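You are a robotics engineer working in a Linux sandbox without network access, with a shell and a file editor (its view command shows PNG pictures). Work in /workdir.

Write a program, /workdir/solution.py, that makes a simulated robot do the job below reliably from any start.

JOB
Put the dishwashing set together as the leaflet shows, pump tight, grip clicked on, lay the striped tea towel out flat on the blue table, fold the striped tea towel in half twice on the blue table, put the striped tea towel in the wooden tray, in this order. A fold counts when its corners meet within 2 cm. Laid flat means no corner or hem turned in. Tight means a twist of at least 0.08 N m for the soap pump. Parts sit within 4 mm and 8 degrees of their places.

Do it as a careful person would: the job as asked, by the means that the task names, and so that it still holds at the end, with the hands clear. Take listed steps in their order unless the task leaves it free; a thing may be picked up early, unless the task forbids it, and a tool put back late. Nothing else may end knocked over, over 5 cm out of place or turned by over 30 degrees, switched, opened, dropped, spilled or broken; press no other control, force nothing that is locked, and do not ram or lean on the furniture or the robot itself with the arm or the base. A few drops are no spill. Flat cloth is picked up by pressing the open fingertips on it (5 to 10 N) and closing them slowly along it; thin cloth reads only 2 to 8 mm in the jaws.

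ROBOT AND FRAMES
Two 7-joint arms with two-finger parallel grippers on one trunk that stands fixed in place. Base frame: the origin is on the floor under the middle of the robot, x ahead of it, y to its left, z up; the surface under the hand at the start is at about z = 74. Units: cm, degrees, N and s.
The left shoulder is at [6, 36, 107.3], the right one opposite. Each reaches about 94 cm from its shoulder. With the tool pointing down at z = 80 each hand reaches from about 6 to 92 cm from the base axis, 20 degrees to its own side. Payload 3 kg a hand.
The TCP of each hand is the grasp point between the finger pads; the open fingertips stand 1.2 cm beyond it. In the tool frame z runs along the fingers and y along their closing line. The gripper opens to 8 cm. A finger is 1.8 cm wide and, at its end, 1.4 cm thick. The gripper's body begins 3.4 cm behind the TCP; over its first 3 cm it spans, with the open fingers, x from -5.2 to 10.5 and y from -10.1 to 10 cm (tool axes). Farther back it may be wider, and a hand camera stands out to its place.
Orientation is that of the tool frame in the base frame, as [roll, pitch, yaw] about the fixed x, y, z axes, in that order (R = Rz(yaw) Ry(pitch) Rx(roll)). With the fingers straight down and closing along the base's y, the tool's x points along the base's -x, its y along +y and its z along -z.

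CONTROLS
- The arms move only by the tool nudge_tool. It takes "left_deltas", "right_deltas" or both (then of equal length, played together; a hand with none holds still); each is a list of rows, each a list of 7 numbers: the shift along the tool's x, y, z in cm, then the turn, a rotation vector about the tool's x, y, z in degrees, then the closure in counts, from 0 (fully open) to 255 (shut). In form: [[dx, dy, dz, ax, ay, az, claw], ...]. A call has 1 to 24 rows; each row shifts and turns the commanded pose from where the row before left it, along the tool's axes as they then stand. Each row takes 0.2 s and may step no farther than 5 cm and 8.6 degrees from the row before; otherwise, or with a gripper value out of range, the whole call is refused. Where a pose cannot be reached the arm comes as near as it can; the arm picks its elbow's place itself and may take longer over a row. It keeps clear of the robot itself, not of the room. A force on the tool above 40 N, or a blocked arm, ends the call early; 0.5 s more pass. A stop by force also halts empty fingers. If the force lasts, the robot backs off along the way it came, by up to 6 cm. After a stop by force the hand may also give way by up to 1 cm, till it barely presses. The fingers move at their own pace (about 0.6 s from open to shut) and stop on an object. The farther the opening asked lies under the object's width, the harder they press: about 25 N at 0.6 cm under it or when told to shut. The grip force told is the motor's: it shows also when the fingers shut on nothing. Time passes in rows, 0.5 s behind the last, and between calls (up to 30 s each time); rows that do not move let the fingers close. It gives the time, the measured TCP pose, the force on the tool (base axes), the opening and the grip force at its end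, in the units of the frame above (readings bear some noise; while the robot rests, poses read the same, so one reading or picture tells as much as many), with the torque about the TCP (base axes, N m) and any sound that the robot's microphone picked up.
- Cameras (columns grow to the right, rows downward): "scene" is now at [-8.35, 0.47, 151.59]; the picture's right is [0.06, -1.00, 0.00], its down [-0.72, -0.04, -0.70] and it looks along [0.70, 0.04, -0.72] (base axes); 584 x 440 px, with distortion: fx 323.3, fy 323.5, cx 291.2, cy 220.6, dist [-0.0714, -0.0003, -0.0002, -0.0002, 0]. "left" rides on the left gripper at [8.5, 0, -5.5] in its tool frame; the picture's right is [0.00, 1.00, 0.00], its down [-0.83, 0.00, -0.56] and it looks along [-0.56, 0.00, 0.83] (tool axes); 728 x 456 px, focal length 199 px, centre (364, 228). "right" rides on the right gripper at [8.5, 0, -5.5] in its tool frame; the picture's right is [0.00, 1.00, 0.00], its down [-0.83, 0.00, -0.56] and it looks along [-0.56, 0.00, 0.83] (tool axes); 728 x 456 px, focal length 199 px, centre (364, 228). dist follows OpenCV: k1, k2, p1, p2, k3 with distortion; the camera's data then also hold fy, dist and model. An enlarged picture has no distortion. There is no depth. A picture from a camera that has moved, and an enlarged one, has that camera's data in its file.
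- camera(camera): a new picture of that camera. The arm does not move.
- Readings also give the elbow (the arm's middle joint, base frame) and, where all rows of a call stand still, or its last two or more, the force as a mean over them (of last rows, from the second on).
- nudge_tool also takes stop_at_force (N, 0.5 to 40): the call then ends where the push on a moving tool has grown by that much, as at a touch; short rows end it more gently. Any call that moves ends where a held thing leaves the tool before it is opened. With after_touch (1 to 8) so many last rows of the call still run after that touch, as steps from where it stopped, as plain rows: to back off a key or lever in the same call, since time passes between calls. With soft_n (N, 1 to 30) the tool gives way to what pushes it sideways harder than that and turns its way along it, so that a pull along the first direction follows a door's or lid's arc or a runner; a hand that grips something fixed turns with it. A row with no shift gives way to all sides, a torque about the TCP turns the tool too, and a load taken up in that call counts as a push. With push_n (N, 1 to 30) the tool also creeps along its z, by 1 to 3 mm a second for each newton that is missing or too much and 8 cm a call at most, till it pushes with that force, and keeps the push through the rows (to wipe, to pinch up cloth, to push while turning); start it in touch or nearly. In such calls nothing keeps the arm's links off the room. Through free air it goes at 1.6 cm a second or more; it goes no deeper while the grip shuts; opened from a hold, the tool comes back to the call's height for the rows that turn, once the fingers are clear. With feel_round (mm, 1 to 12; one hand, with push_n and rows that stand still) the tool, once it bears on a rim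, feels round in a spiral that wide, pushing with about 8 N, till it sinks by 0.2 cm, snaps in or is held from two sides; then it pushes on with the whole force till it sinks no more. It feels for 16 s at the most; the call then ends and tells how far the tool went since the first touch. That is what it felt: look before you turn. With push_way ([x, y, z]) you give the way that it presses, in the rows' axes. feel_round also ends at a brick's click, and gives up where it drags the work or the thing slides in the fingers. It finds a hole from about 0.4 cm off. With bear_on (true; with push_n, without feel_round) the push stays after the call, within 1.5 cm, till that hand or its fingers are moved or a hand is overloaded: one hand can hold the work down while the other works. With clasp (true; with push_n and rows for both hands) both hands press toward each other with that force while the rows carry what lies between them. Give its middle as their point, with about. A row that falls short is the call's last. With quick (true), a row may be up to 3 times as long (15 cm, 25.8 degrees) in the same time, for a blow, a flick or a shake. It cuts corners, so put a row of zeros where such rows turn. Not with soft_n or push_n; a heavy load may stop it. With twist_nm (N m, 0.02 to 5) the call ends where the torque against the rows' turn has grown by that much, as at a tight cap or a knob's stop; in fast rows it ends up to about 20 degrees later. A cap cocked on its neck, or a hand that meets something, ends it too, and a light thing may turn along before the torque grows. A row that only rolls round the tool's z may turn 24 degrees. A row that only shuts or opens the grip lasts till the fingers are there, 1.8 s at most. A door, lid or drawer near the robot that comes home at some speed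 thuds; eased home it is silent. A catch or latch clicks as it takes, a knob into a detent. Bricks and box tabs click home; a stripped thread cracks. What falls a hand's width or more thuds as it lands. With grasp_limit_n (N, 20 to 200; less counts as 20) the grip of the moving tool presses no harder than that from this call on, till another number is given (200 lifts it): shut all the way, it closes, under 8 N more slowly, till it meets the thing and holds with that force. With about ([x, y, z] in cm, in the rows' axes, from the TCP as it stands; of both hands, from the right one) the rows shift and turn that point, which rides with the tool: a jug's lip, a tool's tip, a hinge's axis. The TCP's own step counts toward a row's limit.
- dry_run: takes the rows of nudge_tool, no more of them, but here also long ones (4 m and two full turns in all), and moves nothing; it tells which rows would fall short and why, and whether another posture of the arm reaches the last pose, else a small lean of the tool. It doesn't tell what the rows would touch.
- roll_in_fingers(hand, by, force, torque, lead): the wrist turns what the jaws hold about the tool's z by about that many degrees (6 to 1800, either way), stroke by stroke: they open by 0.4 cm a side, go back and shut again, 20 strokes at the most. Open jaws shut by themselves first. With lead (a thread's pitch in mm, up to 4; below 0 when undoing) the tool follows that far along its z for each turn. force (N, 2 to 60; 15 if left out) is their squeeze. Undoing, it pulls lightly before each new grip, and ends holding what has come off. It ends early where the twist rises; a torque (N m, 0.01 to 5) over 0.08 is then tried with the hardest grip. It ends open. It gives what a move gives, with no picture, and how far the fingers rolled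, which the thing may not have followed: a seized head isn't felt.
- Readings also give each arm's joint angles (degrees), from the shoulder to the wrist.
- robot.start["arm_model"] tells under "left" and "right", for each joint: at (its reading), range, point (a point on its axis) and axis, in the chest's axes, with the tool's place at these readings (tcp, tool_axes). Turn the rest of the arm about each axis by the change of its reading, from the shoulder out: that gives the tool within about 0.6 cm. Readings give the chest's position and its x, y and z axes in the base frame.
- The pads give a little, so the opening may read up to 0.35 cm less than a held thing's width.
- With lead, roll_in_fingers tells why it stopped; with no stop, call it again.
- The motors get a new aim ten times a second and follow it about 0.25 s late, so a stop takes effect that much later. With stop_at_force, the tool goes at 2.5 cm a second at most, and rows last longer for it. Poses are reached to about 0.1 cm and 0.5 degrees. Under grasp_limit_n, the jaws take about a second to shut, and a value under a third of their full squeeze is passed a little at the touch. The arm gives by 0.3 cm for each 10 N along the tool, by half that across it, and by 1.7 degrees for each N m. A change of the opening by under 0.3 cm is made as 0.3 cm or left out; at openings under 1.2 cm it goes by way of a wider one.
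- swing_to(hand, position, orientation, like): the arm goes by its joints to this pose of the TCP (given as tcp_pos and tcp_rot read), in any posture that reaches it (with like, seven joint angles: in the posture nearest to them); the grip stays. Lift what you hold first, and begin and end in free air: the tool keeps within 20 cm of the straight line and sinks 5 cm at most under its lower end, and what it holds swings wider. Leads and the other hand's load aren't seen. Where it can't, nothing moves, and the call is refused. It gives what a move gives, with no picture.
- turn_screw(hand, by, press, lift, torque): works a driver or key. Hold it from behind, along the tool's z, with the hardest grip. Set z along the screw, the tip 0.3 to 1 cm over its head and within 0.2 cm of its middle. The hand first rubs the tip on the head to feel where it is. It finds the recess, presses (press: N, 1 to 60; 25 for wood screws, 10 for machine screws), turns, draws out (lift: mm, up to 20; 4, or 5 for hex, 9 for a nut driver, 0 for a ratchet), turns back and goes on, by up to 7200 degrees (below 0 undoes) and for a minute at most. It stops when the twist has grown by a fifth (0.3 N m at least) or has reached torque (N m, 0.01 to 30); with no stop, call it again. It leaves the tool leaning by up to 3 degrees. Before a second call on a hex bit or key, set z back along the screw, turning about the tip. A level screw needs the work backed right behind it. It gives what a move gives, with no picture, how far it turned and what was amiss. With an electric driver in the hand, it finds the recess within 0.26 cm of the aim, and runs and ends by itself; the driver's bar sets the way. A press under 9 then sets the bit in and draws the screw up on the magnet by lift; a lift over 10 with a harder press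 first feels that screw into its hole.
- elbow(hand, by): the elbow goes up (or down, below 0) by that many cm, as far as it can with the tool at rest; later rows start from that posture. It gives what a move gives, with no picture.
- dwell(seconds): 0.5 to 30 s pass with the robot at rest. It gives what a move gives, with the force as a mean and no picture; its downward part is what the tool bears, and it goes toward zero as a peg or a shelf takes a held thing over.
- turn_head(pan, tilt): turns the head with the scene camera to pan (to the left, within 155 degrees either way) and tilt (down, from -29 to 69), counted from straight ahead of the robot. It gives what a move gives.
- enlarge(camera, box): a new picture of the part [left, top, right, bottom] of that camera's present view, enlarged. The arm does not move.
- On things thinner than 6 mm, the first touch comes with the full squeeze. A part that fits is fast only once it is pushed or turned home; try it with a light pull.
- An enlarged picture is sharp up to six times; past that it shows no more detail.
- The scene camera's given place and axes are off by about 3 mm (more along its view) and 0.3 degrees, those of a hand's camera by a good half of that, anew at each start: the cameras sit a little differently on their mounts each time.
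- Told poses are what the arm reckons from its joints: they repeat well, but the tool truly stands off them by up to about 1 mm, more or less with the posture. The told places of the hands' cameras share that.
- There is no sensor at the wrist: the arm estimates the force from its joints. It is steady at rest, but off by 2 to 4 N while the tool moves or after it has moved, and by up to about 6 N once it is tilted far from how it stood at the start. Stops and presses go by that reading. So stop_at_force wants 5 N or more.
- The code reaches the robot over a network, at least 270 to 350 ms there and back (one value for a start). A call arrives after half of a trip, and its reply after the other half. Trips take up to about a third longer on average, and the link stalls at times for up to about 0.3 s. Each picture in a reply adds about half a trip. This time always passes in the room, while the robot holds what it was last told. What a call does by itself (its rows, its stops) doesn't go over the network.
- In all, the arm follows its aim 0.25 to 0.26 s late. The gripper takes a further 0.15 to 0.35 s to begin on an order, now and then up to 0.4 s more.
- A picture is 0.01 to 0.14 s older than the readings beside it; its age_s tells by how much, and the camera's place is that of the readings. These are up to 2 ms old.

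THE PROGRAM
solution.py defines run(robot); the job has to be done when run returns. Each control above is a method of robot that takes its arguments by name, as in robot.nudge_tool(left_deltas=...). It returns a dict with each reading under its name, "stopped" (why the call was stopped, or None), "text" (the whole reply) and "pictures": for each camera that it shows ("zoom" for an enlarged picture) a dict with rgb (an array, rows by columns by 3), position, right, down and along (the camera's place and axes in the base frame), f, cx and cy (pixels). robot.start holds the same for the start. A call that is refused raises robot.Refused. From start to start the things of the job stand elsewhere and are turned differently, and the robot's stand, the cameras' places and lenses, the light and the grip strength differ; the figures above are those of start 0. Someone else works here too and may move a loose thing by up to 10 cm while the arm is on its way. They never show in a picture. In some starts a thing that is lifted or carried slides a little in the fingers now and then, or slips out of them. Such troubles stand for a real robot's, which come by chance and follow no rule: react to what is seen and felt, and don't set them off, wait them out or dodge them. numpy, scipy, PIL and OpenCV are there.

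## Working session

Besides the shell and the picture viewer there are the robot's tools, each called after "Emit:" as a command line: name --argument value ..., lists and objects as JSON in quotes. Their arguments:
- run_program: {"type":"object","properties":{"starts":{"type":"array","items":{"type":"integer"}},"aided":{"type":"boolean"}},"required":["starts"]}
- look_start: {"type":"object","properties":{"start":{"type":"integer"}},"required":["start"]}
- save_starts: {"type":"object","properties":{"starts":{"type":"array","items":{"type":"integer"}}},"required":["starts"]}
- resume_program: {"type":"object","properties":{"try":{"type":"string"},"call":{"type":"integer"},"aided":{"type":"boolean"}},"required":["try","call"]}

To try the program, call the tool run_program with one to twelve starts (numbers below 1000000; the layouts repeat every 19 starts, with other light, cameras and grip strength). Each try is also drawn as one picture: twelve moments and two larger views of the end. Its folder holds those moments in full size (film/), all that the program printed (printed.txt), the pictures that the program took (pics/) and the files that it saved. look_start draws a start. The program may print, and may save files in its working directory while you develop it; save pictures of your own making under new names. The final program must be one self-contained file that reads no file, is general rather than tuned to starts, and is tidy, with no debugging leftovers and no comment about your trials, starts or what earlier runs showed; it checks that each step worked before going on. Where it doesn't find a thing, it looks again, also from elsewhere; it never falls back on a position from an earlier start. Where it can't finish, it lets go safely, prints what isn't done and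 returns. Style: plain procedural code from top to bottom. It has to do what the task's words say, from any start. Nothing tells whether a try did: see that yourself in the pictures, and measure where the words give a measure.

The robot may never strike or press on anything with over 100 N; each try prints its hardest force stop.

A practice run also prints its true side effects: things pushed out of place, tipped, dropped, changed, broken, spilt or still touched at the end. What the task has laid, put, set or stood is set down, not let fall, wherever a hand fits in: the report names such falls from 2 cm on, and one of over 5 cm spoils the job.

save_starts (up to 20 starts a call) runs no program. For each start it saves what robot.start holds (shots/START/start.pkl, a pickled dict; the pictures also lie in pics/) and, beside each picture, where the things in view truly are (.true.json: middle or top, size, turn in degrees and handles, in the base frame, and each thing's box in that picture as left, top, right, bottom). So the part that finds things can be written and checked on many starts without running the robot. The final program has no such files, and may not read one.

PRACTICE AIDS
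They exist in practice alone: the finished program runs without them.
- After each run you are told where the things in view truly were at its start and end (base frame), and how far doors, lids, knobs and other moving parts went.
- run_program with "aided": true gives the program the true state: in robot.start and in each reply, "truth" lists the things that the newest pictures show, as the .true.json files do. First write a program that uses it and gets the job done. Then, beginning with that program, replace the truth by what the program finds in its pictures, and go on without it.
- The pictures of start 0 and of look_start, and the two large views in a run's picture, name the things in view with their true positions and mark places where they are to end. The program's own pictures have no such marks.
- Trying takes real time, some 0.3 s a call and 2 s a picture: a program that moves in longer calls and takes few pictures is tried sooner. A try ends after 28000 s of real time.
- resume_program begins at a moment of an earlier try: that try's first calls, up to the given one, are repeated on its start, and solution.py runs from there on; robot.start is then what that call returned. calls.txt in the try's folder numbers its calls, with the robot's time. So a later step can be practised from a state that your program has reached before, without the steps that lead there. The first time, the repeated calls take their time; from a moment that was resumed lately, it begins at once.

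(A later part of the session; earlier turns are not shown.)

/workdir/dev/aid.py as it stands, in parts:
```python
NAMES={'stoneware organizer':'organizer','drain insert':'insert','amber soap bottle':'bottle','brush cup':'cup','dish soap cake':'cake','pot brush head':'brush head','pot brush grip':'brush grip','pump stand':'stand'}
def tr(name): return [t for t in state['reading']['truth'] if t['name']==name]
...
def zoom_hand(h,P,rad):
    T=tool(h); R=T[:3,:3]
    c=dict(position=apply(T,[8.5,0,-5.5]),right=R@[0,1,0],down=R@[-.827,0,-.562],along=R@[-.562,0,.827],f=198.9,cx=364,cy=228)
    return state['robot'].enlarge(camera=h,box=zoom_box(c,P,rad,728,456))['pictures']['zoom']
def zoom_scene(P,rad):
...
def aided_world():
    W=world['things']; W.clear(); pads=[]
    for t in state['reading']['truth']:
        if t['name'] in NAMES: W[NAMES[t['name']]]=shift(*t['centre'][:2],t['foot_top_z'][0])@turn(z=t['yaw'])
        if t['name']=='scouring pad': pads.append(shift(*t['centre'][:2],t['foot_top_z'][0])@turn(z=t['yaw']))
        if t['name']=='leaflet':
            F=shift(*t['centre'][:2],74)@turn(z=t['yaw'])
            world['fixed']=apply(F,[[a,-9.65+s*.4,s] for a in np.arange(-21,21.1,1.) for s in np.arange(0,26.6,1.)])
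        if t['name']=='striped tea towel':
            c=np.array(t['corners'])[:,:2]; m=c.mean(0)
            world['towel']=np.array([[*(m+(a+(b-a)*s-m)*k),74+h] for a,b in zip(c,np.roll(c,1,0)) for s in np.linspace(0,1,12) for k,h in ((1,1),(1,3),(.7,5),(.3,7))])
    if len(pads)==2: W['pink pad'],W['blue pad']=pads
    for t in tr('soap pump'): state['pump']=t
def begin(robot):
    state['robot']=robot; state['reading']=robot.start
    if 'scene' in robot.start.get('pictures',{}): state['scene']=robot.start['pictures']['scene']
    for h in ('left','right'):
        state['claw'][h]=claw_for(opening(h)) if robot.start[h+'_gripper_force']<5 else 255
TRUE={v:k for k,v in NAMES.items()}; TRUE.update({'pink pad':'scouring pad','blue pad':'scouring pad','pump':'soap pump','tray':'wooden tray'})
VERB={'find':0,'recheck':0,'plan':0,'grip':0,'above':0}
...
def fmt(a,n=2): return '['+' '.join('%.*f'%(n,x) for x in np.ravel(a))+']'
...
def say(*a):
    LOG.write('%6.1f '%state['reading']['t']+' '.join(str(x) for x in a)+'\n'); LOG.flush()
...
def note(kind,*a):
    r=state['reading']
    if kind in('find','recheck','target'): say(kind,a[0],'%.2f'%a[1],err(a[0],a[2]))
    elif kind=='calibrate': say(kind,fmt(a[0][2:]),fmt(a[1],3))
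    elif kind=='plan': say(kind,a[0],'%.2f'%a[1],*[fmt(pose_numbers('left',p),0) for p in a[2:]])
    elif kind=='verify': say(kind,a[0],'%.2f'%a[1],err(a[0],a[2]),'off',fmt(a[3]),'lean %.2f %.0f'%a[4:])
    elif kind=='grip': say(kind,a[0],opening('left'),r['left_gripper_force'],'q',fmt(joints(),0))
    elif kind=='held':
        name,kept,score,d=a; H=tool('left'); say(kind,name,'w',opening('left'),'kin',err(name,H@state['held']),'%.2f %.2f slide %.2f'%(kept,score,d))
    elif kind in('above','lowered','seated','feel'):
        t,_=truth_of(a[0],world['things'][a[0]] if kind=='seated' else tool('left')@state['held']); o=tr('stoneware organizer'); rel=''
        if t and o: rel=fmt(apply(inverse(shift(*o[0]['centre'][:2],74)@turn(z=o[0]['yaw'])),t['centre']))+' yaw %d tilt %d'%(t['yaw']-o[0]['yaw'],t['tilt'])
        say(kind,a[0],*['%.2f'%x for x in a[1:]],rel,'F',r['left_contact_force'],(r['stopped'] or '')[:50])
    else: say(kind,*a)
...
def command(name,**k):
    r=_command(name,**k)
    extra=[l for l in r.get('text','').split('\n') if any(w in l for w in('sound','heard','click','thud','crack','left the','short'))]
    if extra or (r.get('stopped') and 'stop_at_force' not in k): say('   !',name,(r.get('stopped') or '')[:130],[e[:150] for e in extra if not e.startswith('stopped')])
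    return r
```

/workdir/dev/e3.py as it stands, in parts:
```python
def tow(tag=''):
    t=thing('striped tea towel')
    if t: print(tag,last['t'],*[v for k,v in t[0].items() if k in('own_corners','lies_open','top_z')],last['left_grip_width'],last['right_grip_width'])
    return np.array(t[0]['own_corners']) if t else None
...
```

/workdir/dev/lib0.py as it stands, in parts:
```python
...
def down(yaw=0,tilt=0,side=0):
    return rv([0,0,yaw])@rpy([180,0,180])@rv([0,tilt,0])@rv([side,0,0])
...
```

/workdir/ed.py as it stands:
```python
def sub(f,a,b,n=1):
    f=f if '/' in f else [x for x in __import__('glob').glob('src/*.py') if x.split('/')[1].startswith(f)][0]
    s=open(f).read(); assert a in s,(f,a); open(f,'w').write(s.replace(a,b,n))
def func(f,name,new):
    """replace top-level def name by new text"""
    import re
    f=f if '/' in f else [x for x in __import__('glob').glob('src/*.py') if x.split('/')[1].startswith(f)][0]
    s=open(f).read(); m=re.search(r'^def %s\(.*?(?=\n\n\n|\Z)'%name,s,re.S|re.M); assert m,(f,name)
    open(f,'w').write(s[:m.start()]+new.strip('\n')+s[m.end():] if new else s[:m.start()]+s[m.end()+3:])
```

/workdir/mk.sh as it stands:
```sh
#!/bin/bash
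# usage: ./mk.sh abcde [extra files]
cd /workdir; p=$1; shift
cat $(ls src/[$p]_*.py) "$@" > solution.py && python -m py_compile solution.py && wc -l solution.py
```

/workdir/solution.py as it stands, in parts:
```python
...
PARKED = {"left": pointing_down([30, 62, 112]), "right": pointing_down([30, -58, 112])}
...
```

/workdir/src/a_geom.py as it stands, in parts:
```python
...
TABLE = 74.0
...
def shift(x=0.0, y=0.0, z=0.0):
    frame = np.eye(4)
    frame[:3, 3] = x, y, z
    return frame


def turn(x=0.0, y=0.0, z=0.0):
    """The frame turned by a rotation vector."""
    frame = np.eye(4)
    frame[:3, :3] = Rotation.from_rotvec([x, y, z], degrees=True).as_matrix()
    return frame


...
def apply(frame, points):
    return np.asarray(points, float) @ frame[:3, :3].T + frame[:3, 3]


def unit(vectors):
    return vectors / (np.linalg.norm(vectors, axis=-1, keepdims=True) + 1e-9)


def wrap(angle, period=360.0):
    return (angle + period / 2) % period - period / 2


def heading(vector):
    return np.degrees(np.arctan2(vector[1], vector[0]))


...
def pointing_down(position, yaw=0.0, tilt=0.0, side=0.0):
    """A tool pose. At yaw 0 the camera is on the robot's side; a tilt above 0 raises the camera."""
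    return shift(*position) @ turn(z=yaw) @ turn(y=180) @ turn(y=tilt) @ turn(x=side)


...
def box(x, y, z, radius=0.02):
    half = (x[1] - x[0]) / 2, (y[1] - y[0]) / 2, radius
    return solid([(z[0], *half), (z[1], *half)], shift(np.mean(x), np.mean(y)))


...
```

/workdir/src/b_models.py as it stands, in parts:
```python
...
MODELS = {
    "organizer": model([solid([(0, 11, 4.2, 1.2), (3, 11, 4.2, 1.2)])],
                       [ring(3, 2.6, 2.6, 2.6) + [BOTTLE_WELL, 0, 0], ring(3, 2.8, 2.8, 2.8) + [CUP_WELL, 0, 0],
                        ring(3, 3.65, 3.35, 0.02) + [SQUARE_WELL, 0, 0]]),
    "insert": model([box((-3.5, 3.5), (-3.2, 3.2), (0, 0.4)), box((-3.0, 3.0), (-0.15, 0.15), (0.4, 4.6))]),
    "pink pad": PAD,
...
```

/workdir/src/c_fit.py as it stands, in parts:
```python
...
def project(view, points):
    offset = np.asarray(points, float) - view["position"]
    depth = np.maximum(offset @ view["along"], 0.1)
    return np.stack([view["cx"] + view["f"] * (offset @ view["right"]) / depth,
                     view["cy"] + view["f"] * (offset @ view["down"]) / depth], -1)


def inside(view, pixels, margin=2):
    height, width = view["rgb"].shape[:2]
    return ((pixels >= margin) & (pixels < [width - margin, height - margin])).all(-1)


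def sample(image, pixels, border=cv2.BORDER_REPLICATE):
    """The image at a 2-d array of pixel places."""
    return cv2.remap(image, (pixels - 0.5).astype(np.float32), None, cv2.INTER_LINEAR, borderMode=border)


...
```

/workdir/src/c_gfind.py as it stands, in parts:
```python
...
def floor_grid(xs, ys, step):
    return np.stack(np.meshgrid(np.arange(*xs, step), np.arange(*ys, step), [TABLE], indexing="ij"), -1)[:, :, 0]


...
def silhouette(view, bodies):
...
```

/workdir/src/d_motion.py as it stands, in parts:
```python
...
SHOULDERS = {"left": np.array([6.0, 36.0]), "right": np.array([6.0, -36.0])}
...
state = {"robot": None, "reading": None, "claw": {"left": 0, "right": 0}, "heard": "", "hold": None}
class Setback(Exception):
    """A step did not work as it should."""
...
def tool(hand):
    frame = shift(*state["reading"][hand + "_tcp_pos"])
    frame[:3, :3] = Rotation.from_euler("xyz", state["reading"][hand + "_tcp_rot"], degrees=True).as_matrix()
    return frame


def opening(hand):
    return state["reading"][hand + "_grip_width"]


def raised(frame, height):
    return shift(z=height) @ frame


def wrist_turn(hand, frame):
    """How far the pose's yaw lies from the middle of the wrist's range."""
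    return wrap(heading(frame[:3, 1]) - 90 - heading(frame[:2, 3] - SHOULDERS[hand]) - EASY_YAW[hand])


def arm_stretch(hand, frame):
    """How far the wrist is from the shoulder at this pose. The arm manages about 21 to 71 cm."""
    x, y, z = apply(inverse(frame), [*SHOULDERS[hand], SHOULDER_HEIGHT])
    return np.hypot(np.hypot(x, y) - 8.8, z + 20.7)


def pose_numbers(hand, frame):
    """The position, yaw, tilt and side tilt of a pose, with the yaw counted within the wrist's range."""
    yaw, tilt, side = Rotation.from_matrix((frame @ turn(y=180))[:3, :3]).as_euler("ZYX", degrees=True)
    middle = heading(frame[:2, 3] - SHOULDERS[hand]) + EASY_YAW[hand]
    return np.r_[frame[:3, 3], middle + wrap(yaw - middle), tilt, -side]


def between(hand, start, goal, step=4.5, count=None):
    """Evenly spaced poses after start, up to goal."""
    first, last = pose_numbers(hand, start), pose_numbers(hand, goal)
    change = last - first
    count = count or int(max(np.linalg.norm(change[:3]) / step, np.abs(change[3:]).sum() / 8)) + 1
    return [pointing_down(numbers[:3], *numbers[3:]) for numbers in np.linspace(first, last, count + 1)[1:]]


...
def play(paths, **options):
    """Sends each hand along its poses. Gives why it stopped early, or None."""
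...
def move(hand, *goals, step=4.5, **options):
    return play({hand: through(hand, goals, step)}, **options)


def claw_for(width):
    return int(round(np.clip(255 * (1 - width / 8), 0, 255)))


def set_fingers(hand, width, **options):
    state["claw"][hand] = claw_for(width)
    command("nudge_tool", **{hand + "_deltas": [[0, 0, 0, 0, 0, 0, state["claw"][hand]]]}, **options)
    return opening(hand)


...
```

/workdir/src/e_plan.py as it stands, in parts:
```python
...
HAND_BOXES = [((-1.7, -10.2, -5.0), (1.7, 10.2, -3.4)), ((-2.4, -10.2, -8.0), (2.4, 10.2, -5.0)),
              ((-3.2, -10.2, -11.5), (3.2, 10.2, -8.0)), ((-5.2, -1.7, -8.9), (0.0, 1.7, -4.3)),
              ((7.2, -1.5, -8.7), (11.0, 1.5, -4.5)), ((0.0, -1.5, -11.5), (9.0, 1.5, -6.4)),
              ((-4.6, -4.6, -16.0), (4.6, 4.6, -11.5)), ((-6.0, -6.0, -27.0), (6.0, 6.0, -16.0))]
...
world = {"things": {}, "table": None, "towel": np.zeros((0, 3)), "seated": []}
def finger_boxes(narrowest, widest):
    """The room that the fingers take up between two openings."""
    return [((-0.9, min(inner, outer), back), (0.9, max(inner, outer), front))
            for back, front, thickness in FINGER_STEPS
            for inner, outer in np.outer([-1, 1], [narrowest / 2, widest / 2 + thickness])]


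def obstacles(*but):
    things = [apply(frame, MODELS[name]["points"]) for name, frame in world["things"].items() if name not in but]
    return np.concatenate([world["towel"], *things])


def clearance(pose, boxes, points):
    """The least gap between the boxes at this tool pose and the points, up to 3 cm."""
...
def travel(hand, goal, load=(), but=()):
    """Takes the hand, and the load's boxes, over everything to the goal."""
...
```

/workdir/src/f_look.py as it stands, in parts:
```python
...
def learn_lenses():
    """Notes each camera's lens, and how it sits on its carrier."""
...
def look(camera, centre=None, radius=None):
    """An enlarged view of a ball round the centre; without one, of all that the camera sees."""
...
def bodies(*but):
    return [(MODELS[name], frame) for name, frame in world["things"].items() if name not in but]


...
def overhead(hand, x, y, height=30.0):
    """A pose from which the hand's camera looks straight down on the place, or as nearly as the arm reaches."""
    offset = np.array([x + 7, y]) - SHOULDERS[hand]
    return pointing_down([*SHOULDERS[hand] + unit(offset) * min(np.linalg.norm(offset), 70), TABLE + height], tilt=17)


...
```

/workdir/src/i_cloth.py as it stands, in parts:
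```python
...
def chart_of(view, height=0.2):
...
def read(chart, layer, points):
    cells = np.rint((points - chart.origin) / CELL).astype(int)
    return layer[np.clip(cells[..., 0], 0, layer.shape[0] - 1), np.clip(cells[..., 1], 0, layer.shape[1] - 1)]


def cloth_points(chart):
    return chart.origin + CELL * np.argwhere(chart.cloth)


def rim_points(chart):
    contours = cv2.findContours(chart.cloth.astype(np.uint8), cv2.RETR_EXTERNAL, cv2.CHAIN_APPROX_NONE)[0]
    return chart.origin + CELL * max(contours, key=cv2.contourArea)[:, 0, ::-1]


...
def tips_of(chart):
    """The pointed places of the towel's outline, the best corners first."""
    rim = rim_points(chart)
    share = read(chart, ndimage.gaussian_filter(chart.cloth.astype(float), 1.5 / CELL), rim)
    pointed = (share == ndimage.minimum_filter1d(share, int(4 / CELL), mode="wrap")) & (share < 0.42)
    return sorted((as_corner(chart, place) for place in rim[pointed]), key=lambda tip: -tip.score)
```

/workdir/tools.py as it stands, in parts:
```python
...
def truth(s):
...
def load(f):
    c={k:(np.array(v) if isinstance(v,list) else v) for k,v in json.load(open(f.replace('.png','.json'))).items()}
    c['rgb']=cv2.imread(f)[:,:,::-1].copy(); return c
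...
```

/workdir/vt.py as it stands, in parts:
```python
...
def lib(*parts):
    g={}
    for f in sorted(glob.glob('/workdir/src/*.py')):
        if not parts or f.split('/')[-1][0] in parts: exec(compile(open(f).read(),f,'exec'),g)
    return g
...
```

View /workdir/v.png

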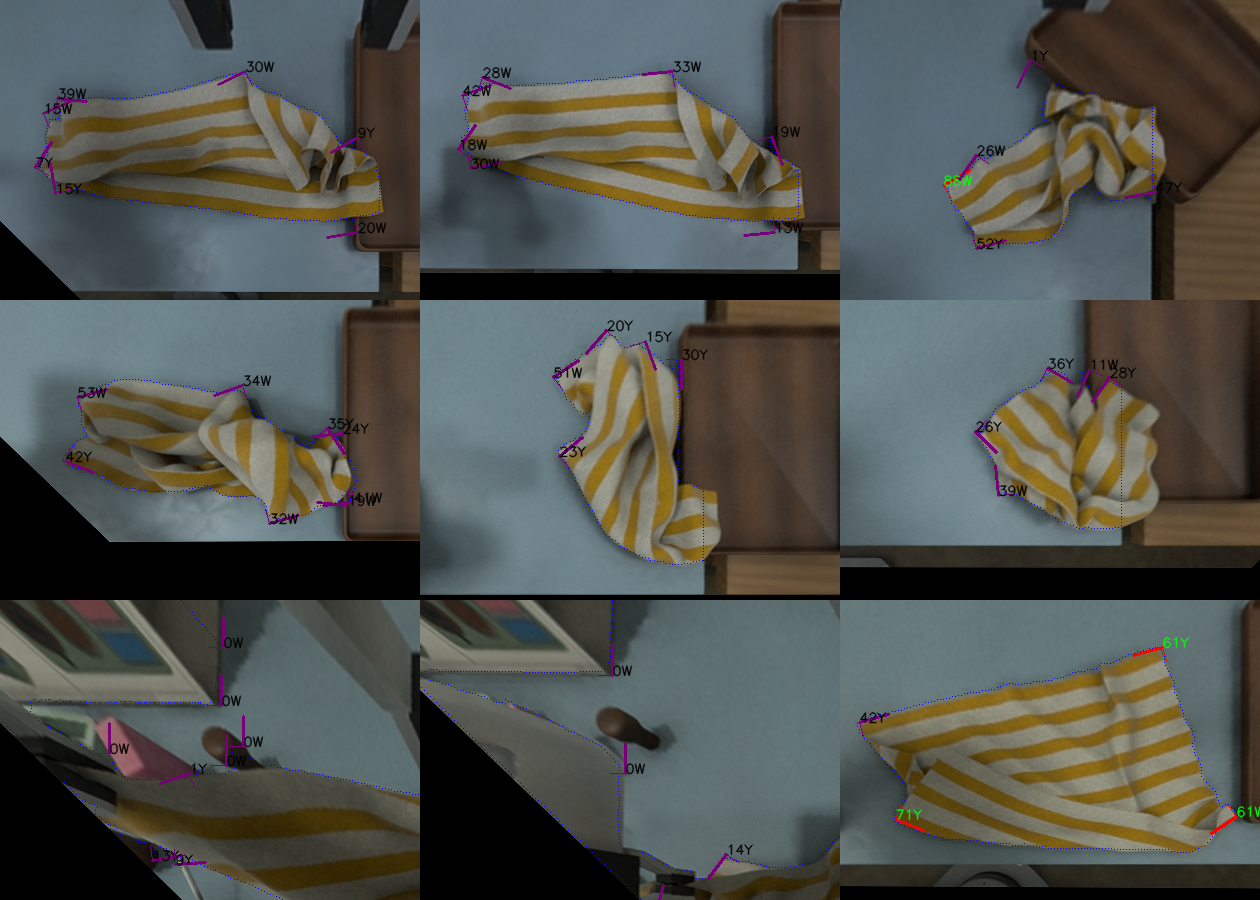

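```bash
cd /workdir && python - <<'E'
from ed import *
func('i_','chart_of','''def chart_of(view, height=0.2):
    (front, back), (right, left) = world["table"]
    grid = floor_grid((front, back), (right, left), CELL) + [0, 0, height]
    pixels = project(view, grid)
    light, red, blue = np.moveaxis(sample(view["shades"], pixels), -1, 0)
    hidden, tray = (sample(silhouette(view, things).astype(np.float32), pixels) > 0.5
                    for things in (bodies("tray") + view["blockers"], [(MODELS["tray"], world["things"]["tray"])]))
    cloth = (red - blue > 0.19) & (np.abs(red - 0.12 + 0.2 * blue) < 0.1) & inside(view, pixels) & ~hidden
    yellow = ndimage.binary_opening(cloth & (blue < -0.72))
    cloth &= (ndimage.distance_transform_edt(~yellow) < 4.5 / CELL) & (~tray | (light > -0.4) | (blue < -0.6))
    labels, count = ndimage.label(ndimage.binary_opening(ndimage.binary_closing(cloth, iterations=2), iterations=2))
    largest = labels == 1 + np.bincount(labels[yellow], minlength=count + 2)[1:].argmax()
    cloth = ndimage.binary_fill_holes(ndimage.binary_closing(cloth) & ndimage.binary_dilation(largest, iterations=4))
    return Chart(np.array([front, right]), cloth, yellow & cloth)
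''')
E
cat > src/j_spread.py <<'E'
# ---------------------------------------------------------------- handling cloth

PINCH = 5.0
TOUCHING = TABLE + 1.3
CORNER_LIKE = 0.45
OTHER = {"left": "right", "right": "left"}
INWARD = {"left": -90.0, "right": 90.0}

# For each hand that holds cloth: +1 or -1, the side of the tool's y on which the cloth goes on from the pinch.
holding = {}


def spot(depth, width, height=0.0):
    """The place so far behind the table's front edge and so far to the left of the tray's rim, over the fingertips' touch."""
    return np.array([world["table"][0][0] + depth, world["things"]["tray"][1, 3] + 11 + width, TOUCHING + height])


def in_range(hand, pose):
    return 22.5 < arm_stretch(hand, pose) < 68.5


def reaching(hand, position, yaw):
    """The pose with the fingers down, or leaning from or to the shoulder as little as the arm needs to get there."""
    axis = np.cross([*unit(position[:2] - SHOULDERS[hand]), 0], [0, 0, 1])
    poses = [shift(*position) @ turn(*lean * axis) @ pointing_down([0, 0, 0], yaw) for lean in sorted(range(-30, 72, 2), key=abs)]
    return next((pose for pose in poses if in_range(hand, pose)), poses[-1])


def touching(hand, point, yaw, height=0.0):
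    """The pose with both fingertips on the table at the point, tilted as little as the arm needs, or None."""
    for tilt in sorted(range(-18, 36, 3), key=abs):
        pose = pointing_down([*point, TOUCHING + height], yaw, tilt)
        pose[:2, 3] -= 1.2 * pose[:2, 2]
        if in_range(hand, pose) and in_range(hand, raised(pose, 5)):
            return pose
    return None


def hand_points(pose):
    return apply(pose, np.concatenate([np.linspace(low, high, 5)[:, [0, 1, 2]][np.indices((5, 5, 5)).reshape(3, -1).T, [0, 1, 2]]
                                       for low, high in HAND_BOXES]))


def pinch_poses(hand, outer, inward, turn_by=0.0):
    """The poses, best first, for a pinch with one fingertip at outer and the other further along inward.

    Each is (pose, side), and leaves the wrist free to turn by that many degrees afterwards.
    """
    points = np.concatenate([obstacles()] + [hand_points(tool(other)) for other in holding if other != hand])
    options = []
    for side in (1, -1):
        pose = touching(hand, outer + (PINCH / 2 + 0.7) * inward, heading(side * inward) - 90)
        if pose is not None:
            twist = max(abs(wrist_turn(hand, pose)), abs(wrist_turn(hand, pose) + turn_by) - 15)
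            closed = pose @ shift(y=side * PINCH / 2)
            room = min(clearance(pose, HAND_BOXES + finger_boxes(0, PINCH), points), clearance(closed, HAND_BOXES, points))
            if abs(wrist_turn(hand, pose)) < 142 and room > 0.5:
                options.append((twist, pose, side))
    return [option[1:] for option in sorted(options, key=lambda option: option[0])]


def grasp_on(chart, tip):
    """Where the outer fingertip goes at this tip, and the way to the inner one. Both have to be on cloth."""
    if tip.score > CORNER_LIKE:
        return tip.place + 1.2 * (tip.long + tip.short), tip.long
    deep = chart.origin + CELL * np.argwhere(ndimage.binary_erosion(chart.cloth, iterations=int(1.2 / CELL)))
    away = np.linalg.norm(deep - tip.place, axis=1)
    outer = deep[away.argmin()]
    return outer, unit(deep[away < away.min() + 8].mean(0) - outer)


def work_fingers(hands, widths, slide, force=7):
    """Presses on the cloth while the fingers go through the widths and the hands slide inward, so that only the outer fingers move."""
    rows = {}
    for hand, side in hands.items():
        step = tool(hand)[:3, :3].T @ (side * slide / len(widths) * unit(tool(hand)[:3, 1] * [1, 1, 0]))
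        rows[hand + "_deltas"] = ([[0, 0, 0, 0, 0, 0, state["claw"][hand]]] * 3
                                  + [[*map(float, step), 0, 0, 0, claw_for(width)] for width in widths])
        state["claw"][hand] = claw_for(widths[-1])
    return rows


def pinch(hand, pose, side):
    """Presses the open fingertips on the cloth and closes them along it. Gives whether they hold some."""
    state["claw"][hand] = claw_for(PINCH)
    travel(hand, raised(pose, 7))
    move(hand, raised(pose, 0.3), step=0.5, stop_at_force=6)
    command("nudge_tool", **work_fingers({hand: side}, np.linspace(PINCH, 0, 9)[1:], PINCH / 2), push_n=7,
            push_way=(-tool(hand)[2, :3]).tolist(), grasp_limit_n=200)
    move(hand, raised(tool(hand), 1.5), step=0.75)
    note("pinch", hand, opening(hand))
    if opening(hand) < 0.1:
        set_fingers(hand, PINCH)
        move(hand, raised(tool(hand), 10))
        return False
    holding[hand] = side
    return True


def move_both(goals, step=4.0, **options):
    """Moves the hands together, each to its goal. Gives why they stopped early, or None."""
    count = max(len(between(hand, tool(hand), goal, step)) for hand, goal in goals.items())
    return play({hand: between(hand, tool(hand), goal, count=count) for hand, goal in goals.items()}, **options)


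def carry_cloth(goals, step=4.0, **options):
    stopped = move_both(goals, step, **options)
    if any(opening(hand) < 0.1 for hand in goals) or (stopped and not options):
        raise Setback(f"the towel slipped or was held fast: {stopped}")
    return stopped


def yaw_of(hand):
    return pose_numbers(hand, tool(hand))[3]


def release(*hands):
    """Smooths each pinch out on the table, and lifts the hands."""
    for hand in hands:
        side = holding.pop(hand)
        if tool(hand)[2, 3] < TOUCHING + 1.5:
            command("nudge_tool", **work_fingers({hand: side}, np.linspace(0, PINCH, 9)[1:], -PINCH / 2), push_n=5,
                    push_way=(-tool(hand)[2, :3]).tolist())
        else:
            set_fingers(hand, PINCH)
    move_both({hand: raised(tool(hand), 3) for hand in hands}, step=1.0)
    move_both({hand: reaching(hand, tool(hand)[:3, 3] + [0, 0, 10], yaw_of(hand)) for hand in hands})


# ---------------------------------------------------------------- laying the towel out

MARGIN = 3.0


def see_towel(hand, centre=None):
    """Looks down on the towel's part of the table with this hand's camera."""
    x, y, _ = spot(17, MARGIN + LENGTH / 2) if centre is None else centre
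    travel(hand, overhead(hand, x, y, 34))
    view = look(hand, [x, y, TABLE], 25)
    view["blockers"] += [(dict(solids=[box(*zip(*corners)) for corners in HAND_BOXES + finger_boxes(0, 1)]), tool(OTHER[hand]))]
    chart = chart_of(view)
    if chart.cloth.sum() * CELL ** 2 < 40:
        raise Setback("the towel was not seen")
    tips = tips_of(chart)
    note("chart", view, chart, tips)
    return chart, tips


def stand_back(hand):
    x, y, _ = spot(8, 72 if hand == "left" else -18)
    move(hand, raised(tool(hand), max(100 - tool(hand)[2, 3], 0)), reaching(hand, np.array([x, y, 108]), yaw_of(hand)))


def string_out():
    """Lets the towel hang from the right hand, then draws it along the table, so that its lowest corner trails."""
    yaw = 0 if holding["right"] > 0 else 180
    carry_cloth({"right": reaching("right", tool("right")[:3, 3] + [0, 0, 30], yaw_of("right"))})
    for width, height in ((38, 55), (38, 50), (16, 30), (-12, 8)):
        carry_cloth({"right": reaching("right", spot(16, width, height), yaw if width < 0 or yaw == 0 else 150)}, step=3.0)


def stretch_and_lay(way):
    """Lifts the towel by both pinches, draws it taut, and lays it down toward the robot (way -1) or away from it (+1).

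    Gives the span between the hands.
    """
    yaws = {hand: 0 if holding[hand] * INWARD[hand] > 0 else 180 for hand in holding}
    span = max(np.linalg.norm(tool("left")[:2, 3] - tool("right")[:2, 3]) - 3, 24)
    middle = MARGIN + LENGTH / 2
    start, end = (WIDTH + 3, 2.7) if way < 0 else (-1, WIDTH + 0.3)

    def both(depth, height, span):
        return {hand: reaching(hand, spot(depth, middle + side * span / 2, height), yaws[hand]) for hand, side in (("left", 1), ("right", -1))}

    carry_cloth({hand: reaching(hand, tool(hand)[:3, 3] + [0, 0, 8], yaw_of(hand)) for hand in holding})
    carry_cloth(both(16, 42, span))
    carry_cloth(both(16, 42, 50), stop_at_force=6)
    span = np.linalg.norm(tool("left")[:3, 3] - tool("right")[:3, 3]) - 1.5
    note("span", span)
    carry_cloth(both(16, 42, span))
    carry_cloth(both(start, WIDTH + 2, span))
    carry_cloth(both(end - 3 * way, 3, span), step=2.5)
    carry_cloth(both(end, 0.6, span), step=1.5)
    return span


def take_tip(hand, chart, tips):
    """Pinches the first of the tips that the hand can get at. Gives that tip."""
    for tip in tips:
        outer, inward = grasp_on(chart, tip)
        options = pinch_poses(hand, outer, inward, wrap(INWARD[hand] - heading(inward)))
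        if options:
            note("take", hand, fmt(tip.place, 1), "%.2f" % tip.score, tip.yellow, fmt(pose_numbers(hand, options[0][0]), 0))
            if not pinch(hand, *options[0]):
                raise Setback("the fingers did not get hold of the towel")
            return tip
    raise Setback(f"the {hand} hand cannot get at the towel")


def partners(tips, first):
    """The tips for the left hand: the other corner of the first one's long edge, or else the ends farthest from it."""
    away = lambda tip: np.linalg.norm(tip.place - tool("right")[:2, 3])
    tips = [tip for tip in tips if away(tip) > 22]
    alike = [tip for tip in tips if tip.score > CORNER_LIKE and tip.yellow == first.yellow]
    return alike + sorted(tips, key=lambda tip: -away(tip) - 8 * tip.score)


def open_out():
    """One go at getting the towel by the two corners of a long edge and laying it down."""
    stand_back("left")
    chart, tips = see_towel("right")
    if tips[0].score < 0.6 and chart.cloth.sum() * CELL ** 2 < 0.3 * LENGTH * WIDTH:
        take_tip("right", chart, sorted(tips, key=lambda tip: tip.place[0]))
        string_out()
        release("right")
        chart, tips = see_towel("right")
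    first = take_tip("right", chart, sorted(tips, key=lambda tip: -tip.score - 0.01 * tip.place[1]))
    way = 1 if np.cross([*first.long, 0], [*first.short, 0])[2] > 0 else -1
    string_out()
    for _ in range(3):
        chart, tips = see_towel("left", spot(17, 33))
        take_tip("left", chart, partners(tips, first))
        if stretch_and_lay(way) < LENGTH - 2 * PINCH + 2:
            break
        release("left")
    release(*holding)
E
cat > dev/towel.py <<'E'
import time
def tow():
    t=tr('striped tea towel')
    return (' '.join(fmt(c,1) for c in t[0]['own_corners'])+' open %s top %s'%(t[0]['lies_open'],t[0]['top_z'])) if t else ''
NCH=[0]
def drawchart(view,ch,tips,half=(22,34),s=8):
    P=cloth_points(ch); c=(P.min(0)+P.max(0))/2
    G=floor_grid((c[0]-half[0],c[0]+half[0]),(c[1]-half[1],c[1]+half[1]),1/s)[::-1,::-1][:2*half[0]*s,:2*half[1]*s]+[0,0,.2]
    im=sample(view['rgb'][:,:,::-1].copy(),project(view,G),cv2.BORDER_CONSTANT)
    px=lambda p:(int((c[1]-p[1]+half[1])*s),int((c[0]-p[0]+half[0])*s))
    for p in rim_points(ch)[::2]: cv2.circle(im,px(p),0,(255,0,0),-1)
    for t in tips:
        if t.score<.25: cv2.circle(im,px(t.place),3,(120,0,120),-1); continue
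        col=(0,0,255) if t.score>CORNER_LIKE else (120,0,120)
        cv2.line(im,px(t.place),px(t.place+4*t.long),col,2); cv2.line(im,px(t.place),px(t.place+2*t.short),col,1)
        cv2.putText(im,'%d%s'%(100*t.score,'WY'[t.yellow]),px(t.place),0,.55,(0,0,0),2,cv2.LINE_AA)
    for t in tr('striped tea towel'):
        for k,q in enumerate(t['own_corners']): cv2.putText(im,str(k),(px(q)[0]-5,px(q)[1]+5),0,.55,(0,255,0),2)
    cv2.putText(im,'#%d t%d'%(NCH[0],state['reading']['t']),(3,16),0,.55,(255,255,255),1)
    cv2.imwrite('chart%02d.jpg'%NCH[0],im); NCH[0]+=1
_note=note
def note(kind,*a):
    if kind=='chart':
        say('chart #%d'%NCH[0],'area %.2f'%(a[1].cloth.sum()*CELL**2/LENGTH/WIDTH),tow()); drawchart(*a[:3])
    elif kind=='span': say(kind,'%.1f'%a[0],state['reading']['left_contact_force'],state['reading']['right_contact_force'],tow())
    else: _note(kind,*a)
def true_world(T):
    t=[t for t in T if t['name']=='wooden tray'][0]['centre']; W=world['things']; W.clear()
    world['table']=(t[0]-20.1,t[0]+39.9),(t[1]-23,t[1]+97); W['tray']=shift(t[0],t[1],74)
    for t in T:
        if t['name']=='leaflet': W['leaflet']=shift(*t['centre'][:2],74)@turn(z=t['yaw']+90)@shift(x=-9.65)
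        if t['name']=='pump stand': W['stand']=shift(*t['centre'][:2],74)@turn(z=t['yaw'])
def fresh_lenses():
    P={c:state['robot'].camera(camera=c) for c in('scene','left','right')}
    state['reading']=dict(state['reading'],pictures={c:P[c]['pictures'][c] for c in P}); learn_lenses()
    return [t for c in P for t in P[c]['truth']]
def clear_table():
    """dev only: throws the parts off to the left"""
    play({hand: between(hand, tool(hand), PARKED[hand], count=24) for hand in PARKED})
    T=state['robot'].camera(camera='scene')['truth']; true_world(T); ty=world['things']['tray'][1,3]; f=world['table'][0][0]
    L=[t for t in T if t['name'] in TRUE.values() and t['name'] not in('wooden tray','pump stand') and (t['centre'][1]-ty<68 or 'organ' in t['name'])]
    for t in sorted(L,key=lambda t:-t['centre'][2]):
        c=np.array(t['centre']); yaw=t['yaw']; z=max(2*c[2]-74-1.8,75.5)
        if 'organ' in t['name']: c[:2]+=2.1*turn(z=yaw)[:2,0]; yaw+=90; z=76.6
        if 'pad' in t['name']: z=78
        if 'pump' in t['name']: z=76
        yaw=wrap(yaw+45,180)-45
        state['claw']['left']=claw_for(4 if 'organ' in t['name'] else 7.5)
        move('left',reaching('left',np.r_[c[:2],96],yaw),reaching('left',np.r_[c[:2],z],yaw)); set_fingers('left',0)
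        move('left',reaching('left',np.r_[c[:2],96],yaw),reaching('left',np.array([max(f-8,22),ty+112,96]),-20)); set_fingers('left',8)
E
cat > dev/e11.py <<'E'
def run(robot):
    begin(robot); learn_lenses(); clear_table()
    for k in range(3):
        try:
            open_out()
            stand_back('left'); chart,tips=see_towel('right')
            if chart.cloth.sum()*CELL**2>.95*LENGTH*WIDTH: break
        except Setback as e:
            say('SETBACK',e)
            if holding: release(*holding)
E
./mk.sh a-j dev/aid.py dev/towel.py dev/e11.py; python - <<'E'
from vt import *
from tools import *
g=lib('a','b','c')
for s in (1,2,8):
    T={t['name']:t for t in truth(s)}; print(T['leaflet'])
E
grep -n "find leaflet\|leaflet" runs/017_start2/log.txt | head -3
```

```text
1741 solution.py
{'name': 'leaflet', 'centre': [84.9, 21.9, 87.3], 'size': [42.0, 19.3, 26.5], 'yaw': -89.0, 'tilt': 0, 'foot_top_z': [74.0, 100.5], 'box': [448, 195, 728, 366]}
{'name': 'leaflet', 'centre': [89.1, 27.2, 87.3], 'size': [42.0, 19.3, 26.5], 'yaw': -89.0, 'tilt': 0, 'foot_top_z': [74.0, 100.5], 'box': [479, 242, 728, 406]}
{'name': 'leaflet', 'centre': [72.5, 35.5, 87.3], 'size': [42.0, 19.3, 26.5], 'yaw': -85.0, 'tilt': 0, 'foot_top_z': [74.0, 100.5], 'box': [510, 122, 728, 316]}
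```

```bash
cd /workdir && python - <<'E'
from ed import *
sub('j_','''    yaw = 0 if holding["right"] > 0 else 180
''','''    yaw = 0 if holding["right"] > 0 else 150
''')
sub('j_','yaw if width < 0 or yaw == 0 else 150','yaw')
sub('j_','else 180 for hand in holding}','else 1.9 * -INWARD[OTHER[hand]] for hand in holding}')
sub('j_','else 1.9 * -INWARD[OTHER[hand]] for','else 1.9 * INWARD[hand] for')
E
cat > dev/mock.py <<'E'
# kinematic mock: python dev/mock.py LAYOUT
import sys,pickle,numpy as np,os
sys.path.insert(0,'/workdir')
from tools import truth
os.chdir('/tmp'); g={}; exec(compile(open('/workdir/solution.py').read(),'solution.py','exec'),g)
R=g['Rotation']; s=int(sys.argv[1]); st=pickle.load(open(f'/workdir/shots/{s}/start.pkl','rb'))
class Robot:
    Refused=ValueError
    def __init__(s): s.start=st; s.r=dict(st); s.r['truth']=truth(int(sys.argv[1])); s.r['text']=''; s.r['stopped']=None
    def nudge_tool(s,left_deltas=None,right_deltas=None,**k):
        r=dict(s.r)
        for h,rows in(('left',left_deltas),('right',right_deltas)):
            if not rows: continue
            assert len(rows)<=24
            F=g['shift'](*r[h+'_tcp_pos']); F[:3,:3]=R.from_euler('xyz',r[h+'_tcp_rot'],degrees=True).as_matrix()
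            for w in rows:
                assert np.linalg.norm(w[:3])<=5.001 and (np.linalg.norm(w[3:6])<=8.6 or abs(w[3])+abs(w[4])==0),w
                F=F@g['shift'](*w[:3])@g['turn'](*w[3:6])
                a,t=g['arm_stretch'](h,F),g['wrist_turn'](h,F)
                if not 20.5<a<71 or abs(t)>150: print('  out',h,F[:3,3].round(),'stretch %.0f twist %.0f'%(a,t))
                if 'stop_at_force' in k and left_deltas and right_deltas and np.linalg.norm(w[:3])>0 and w is rows[len(rows)//3]: break
            r[h+'_tcp_pos']=F[:3,3].tolist(); r[h+'_tcp_rot']=R.from_matrix(F[:3,:3]).as_euler('xyz',degrees=True).tolist()
            r[h+'_grip_width']=max(8*(1-w[6]/255),.3); r[h+'_gripper_force']=20*(w[6]==255)
        r['t']+=.2*len(left_deltas or right_deltas)+.8; s.r=r; return r
    def dwell(s,**k): return s.r
    def dry_run(s,**k): return ''
    def camera(s,camera): return s.r
    def enlarge(s,camera,box): return dict(pictures={'zoom':st['pictures']['right']})
def chart_of(view,height=0):
    (f,b),(r,l)=g['world']['table']; G=g['floor_grid']((f,b),(r,l),.2)[...,:2]-g['spot'](2,3)[:2]
    c=(G>0).all(-1)&(G<[30,45]).all(-1); return g['Chart'](np.array([f,r]),c,c&(G[...,0]%3.75<1.5))
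g['chart_of']=chart_of
g['say']=lambda *a:print(*a)
g['drawchart']=lambda *a:0
g['run'](Robot())
E
./mk.sh a-j dev/aid.py dev/towel.py dev/e11.py; for s in 9 4 14 3; do echo == $s; python dev/mock.py $s 2>&1 | cut -c1-110 | tail -12; done
```

```text
1741 solution.py
== 9
    g['run'](Robot())
    ~~~~~~~~^^^^^^^^^
  File "solution.py", line 1733, in run
    begin(robot); learn_lenses(); clear_table()
                                  ~~~~~~~~~~~^^
  File "solution.py", line 1721, in clear_table
    T=state['robot'].camera(camera='scene')['truth']; true_world(T); ty=world['things']['tray'][1,3]; f=world[
                                                      ~~~~~~~~~~^^^
  File "solution.py", line 1709, in true_world
    t=[t for t in T if t['name']=='wooden tray'][0]['centre']; W=world['things']; W.clear()
      ~~~~~~~~~~~~~~~~~~~~~~~~~~~~~~~~~~~~~~~~~~^^^
IndexError: list index out of range
== 4
  out right [ 49.  24. 117.] stretch 71 twist -31
  out right [ 49.  23. 118.] stretch 71 twist -25
chart #0 area 1.00 [62.8 0.4 75.8] [73.2 4.6 75.5] [57.4 6.9 78.6] [57.2 -7.7 74.9] open 0.16 top 82.1
take left [41.7 31.6] 1.00 True [43 27 75 5 -0 -0]
pinch left 0.3
span 48.5 [0.0, 0.0, 0.0] [0.0, 0.0, 0.0] [62.8 0.4 75.8] [73.2 4.6 75.5] [57.4 6.9 78.6] [57.2 -7.7 74.9] ope
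chart #0 area 1.00 [62.8 0.4 75.8] [73.2 4.6 75.5] [57.4 6.9 78.6] [57.2 -7.7 74.9] open 0.16 top 82.1
take left [41.7 -13.4] 1.00 True [43 -9 75 0 -0 -0]
pinch left 0.3
span 36.3 [0.0, 0.0, 0.0] [0.0, 0.0, 0.0] [62.8 0.4 75.8] [73.2 4.6 75.5] [57.4 6.9 78.6] [57.2 -7.7 74.9] ope
  out left [ 48.  56. 108.] stretch 43 twist -152
chart #0 area 1.00 [62.8 0.4 75.8] [73.2 4.6 75.5] [57.4 6.9 78.6] [57.2 -7.7 74.9] open 0.16 top 82.1
== 14
span 48.5 [0.0, 0.0, 0.0] [0.0, 0.0, 0.0] [52.1 -7.8 74.1] [61.3 -0.6 76.2] [48.1 -2.8 80.3] [37.9 -16.8 74.1]
chart #0 area 1.00 [52.1 -7.8 74.1] [61.3 -0.6 76.2] [48.1 -2.8 80.3] [37.9 -16.8 74.1] open 0.18 top 81.3
take left [56.9 -18.4] 1.00 False [56 -14 75 0 -0 -0]
pinch left 0.3
span 40.6 [0.0, 0.0, 0.0] [0.0, 0.0, 0.0] [52.1 -7.8 74.1] [61.3 -0.6 76.2] [48.1 -2.8 80.3] [37.9 -16.8 74.1]
  out left [27. 27. 79.] stretch 20 twist -104
chart #0 area 1.00 [52.1 -7.8 74.1] [61.3 -0.6 76.2] [48.1 -2.8 80.3] [37.9 -16.8 74.1] open 0.18 top 81.3
take left [56.9 -18.4] 1.00 False [56 -14 75 0 -0 -0]
pinch left 0.3
span 36.2 [0.0, 0.0, 0.0] [0.0, 0.0, 0.0] [52.1 -7.8 74.1] [61.3 -0.6 76.2] [48.1 -2.8 80.3] [37.9 -16.8 74.1]
  out left [ 33.  51. 108.] stretch 31 twist -153
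chart #0 area 1.00 [52.1 -7.8 74.1] [61.3 -0.6 76.2] [48.1 -2.8 80.3] [37.9 -16.8 74.1] open 0.18 top 81.3
== 3
chart #0 area 1.00 [66.7 -16.2 74.4] [77.5 -11.3 75.4] [61.4 -9.2 77.4] [56.0 -26.3 74.1] open 0.2 top 80.3
take right [46.7 16.6] 1.00 True [48 12 75 5 -0 -0]
pinch right 0.3
chart #0 area 1.00 [66.7 -16.2 74.4] [77.5 -11.3 75.4] [61.4 -9.2 77.4] [56.0 -26.3 74.1] open 0.2 top 80.3
take left [46.7 16.6] 1.00 True [48 12 75 5 -0 -0]
pinch left 0.3
span 48.5 [0.0, 0.0, 0.0] [0.0, 0.0, 0.0] [66.7 -16.2 74.4] [77.5 -11.3 75.4] [61.4 -9.2 77.4] [56.0 -26.3 74.
chart #0 area 1.00 [66.7 -16.2 74.4] [77.5 -11.3 75.4] [61.4 -9.2 77.4] [56.0 -26.3 74.1] open 0.2 top 80.3
take left [46.7 -28.4] 1.00 True [48 -24 75 -0 -0 -0]
pinch left 0.3
span 36.3 [0.0, 0.0, 0.0] [0.0, 0.0, 0.0] [66.7 -16.2 74.4] [77.5 -11.3 75.4] [61.4 -9.2 77.4] [56.0 -26.3 74.
chart #0 area 1.00 [66.7 -16.2 74.4] [77.5 -11.3 75.4] [61.4 -9.2 77.4] [56.0 -26.3 74.1] open 0.2 top 80.3
```

```bash
cd /workdir && python - <<'E'
from ed import *
sub('j_','reaching(hand, np.array([x, y, 108]), yaw_of(hand)))','reaching(hand, np.array([x, y, 108]), 0))')
sub('dev/towel.py',"t=[t for t in T if t['name']=='wooden tray'][0]['centre']","t=[t.get('centre') or t['top'] for t in T if t['name'] in('tray','wooden tray')][0]")
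sub('j_','return 22.5 < arm_stretch(hand, pose) < 68.5','return 23 < arm_stretch(hand, pose) < 68')
E
./mk.sh a-j dev/aid.py dev/towel.py dev/e11.py; python dev/mock.py 9 2>&1 | cut -c1-110 | tail -4
```

```text
1741 solution.py
take left [71.9 -3.4] 1.00 False [71 -8 75 0 -9 -0]
pinch left 0.3
span 48.5 [0.0, 0.0, 0.0] [0.0, 0.0, 0.0] [64.0 -33.2 75.1] [76.3 -34.0 75.5] [61.8 -26.8 76.9] [48.6 -40.7 74
chart #0 area 1.00 [64.0 -33.2 75.1] [76.3 -34.0 75.5] [61.8 -26.8 76.9] [48.6 -40.7 74.1] open 0.2 top 81.7
```

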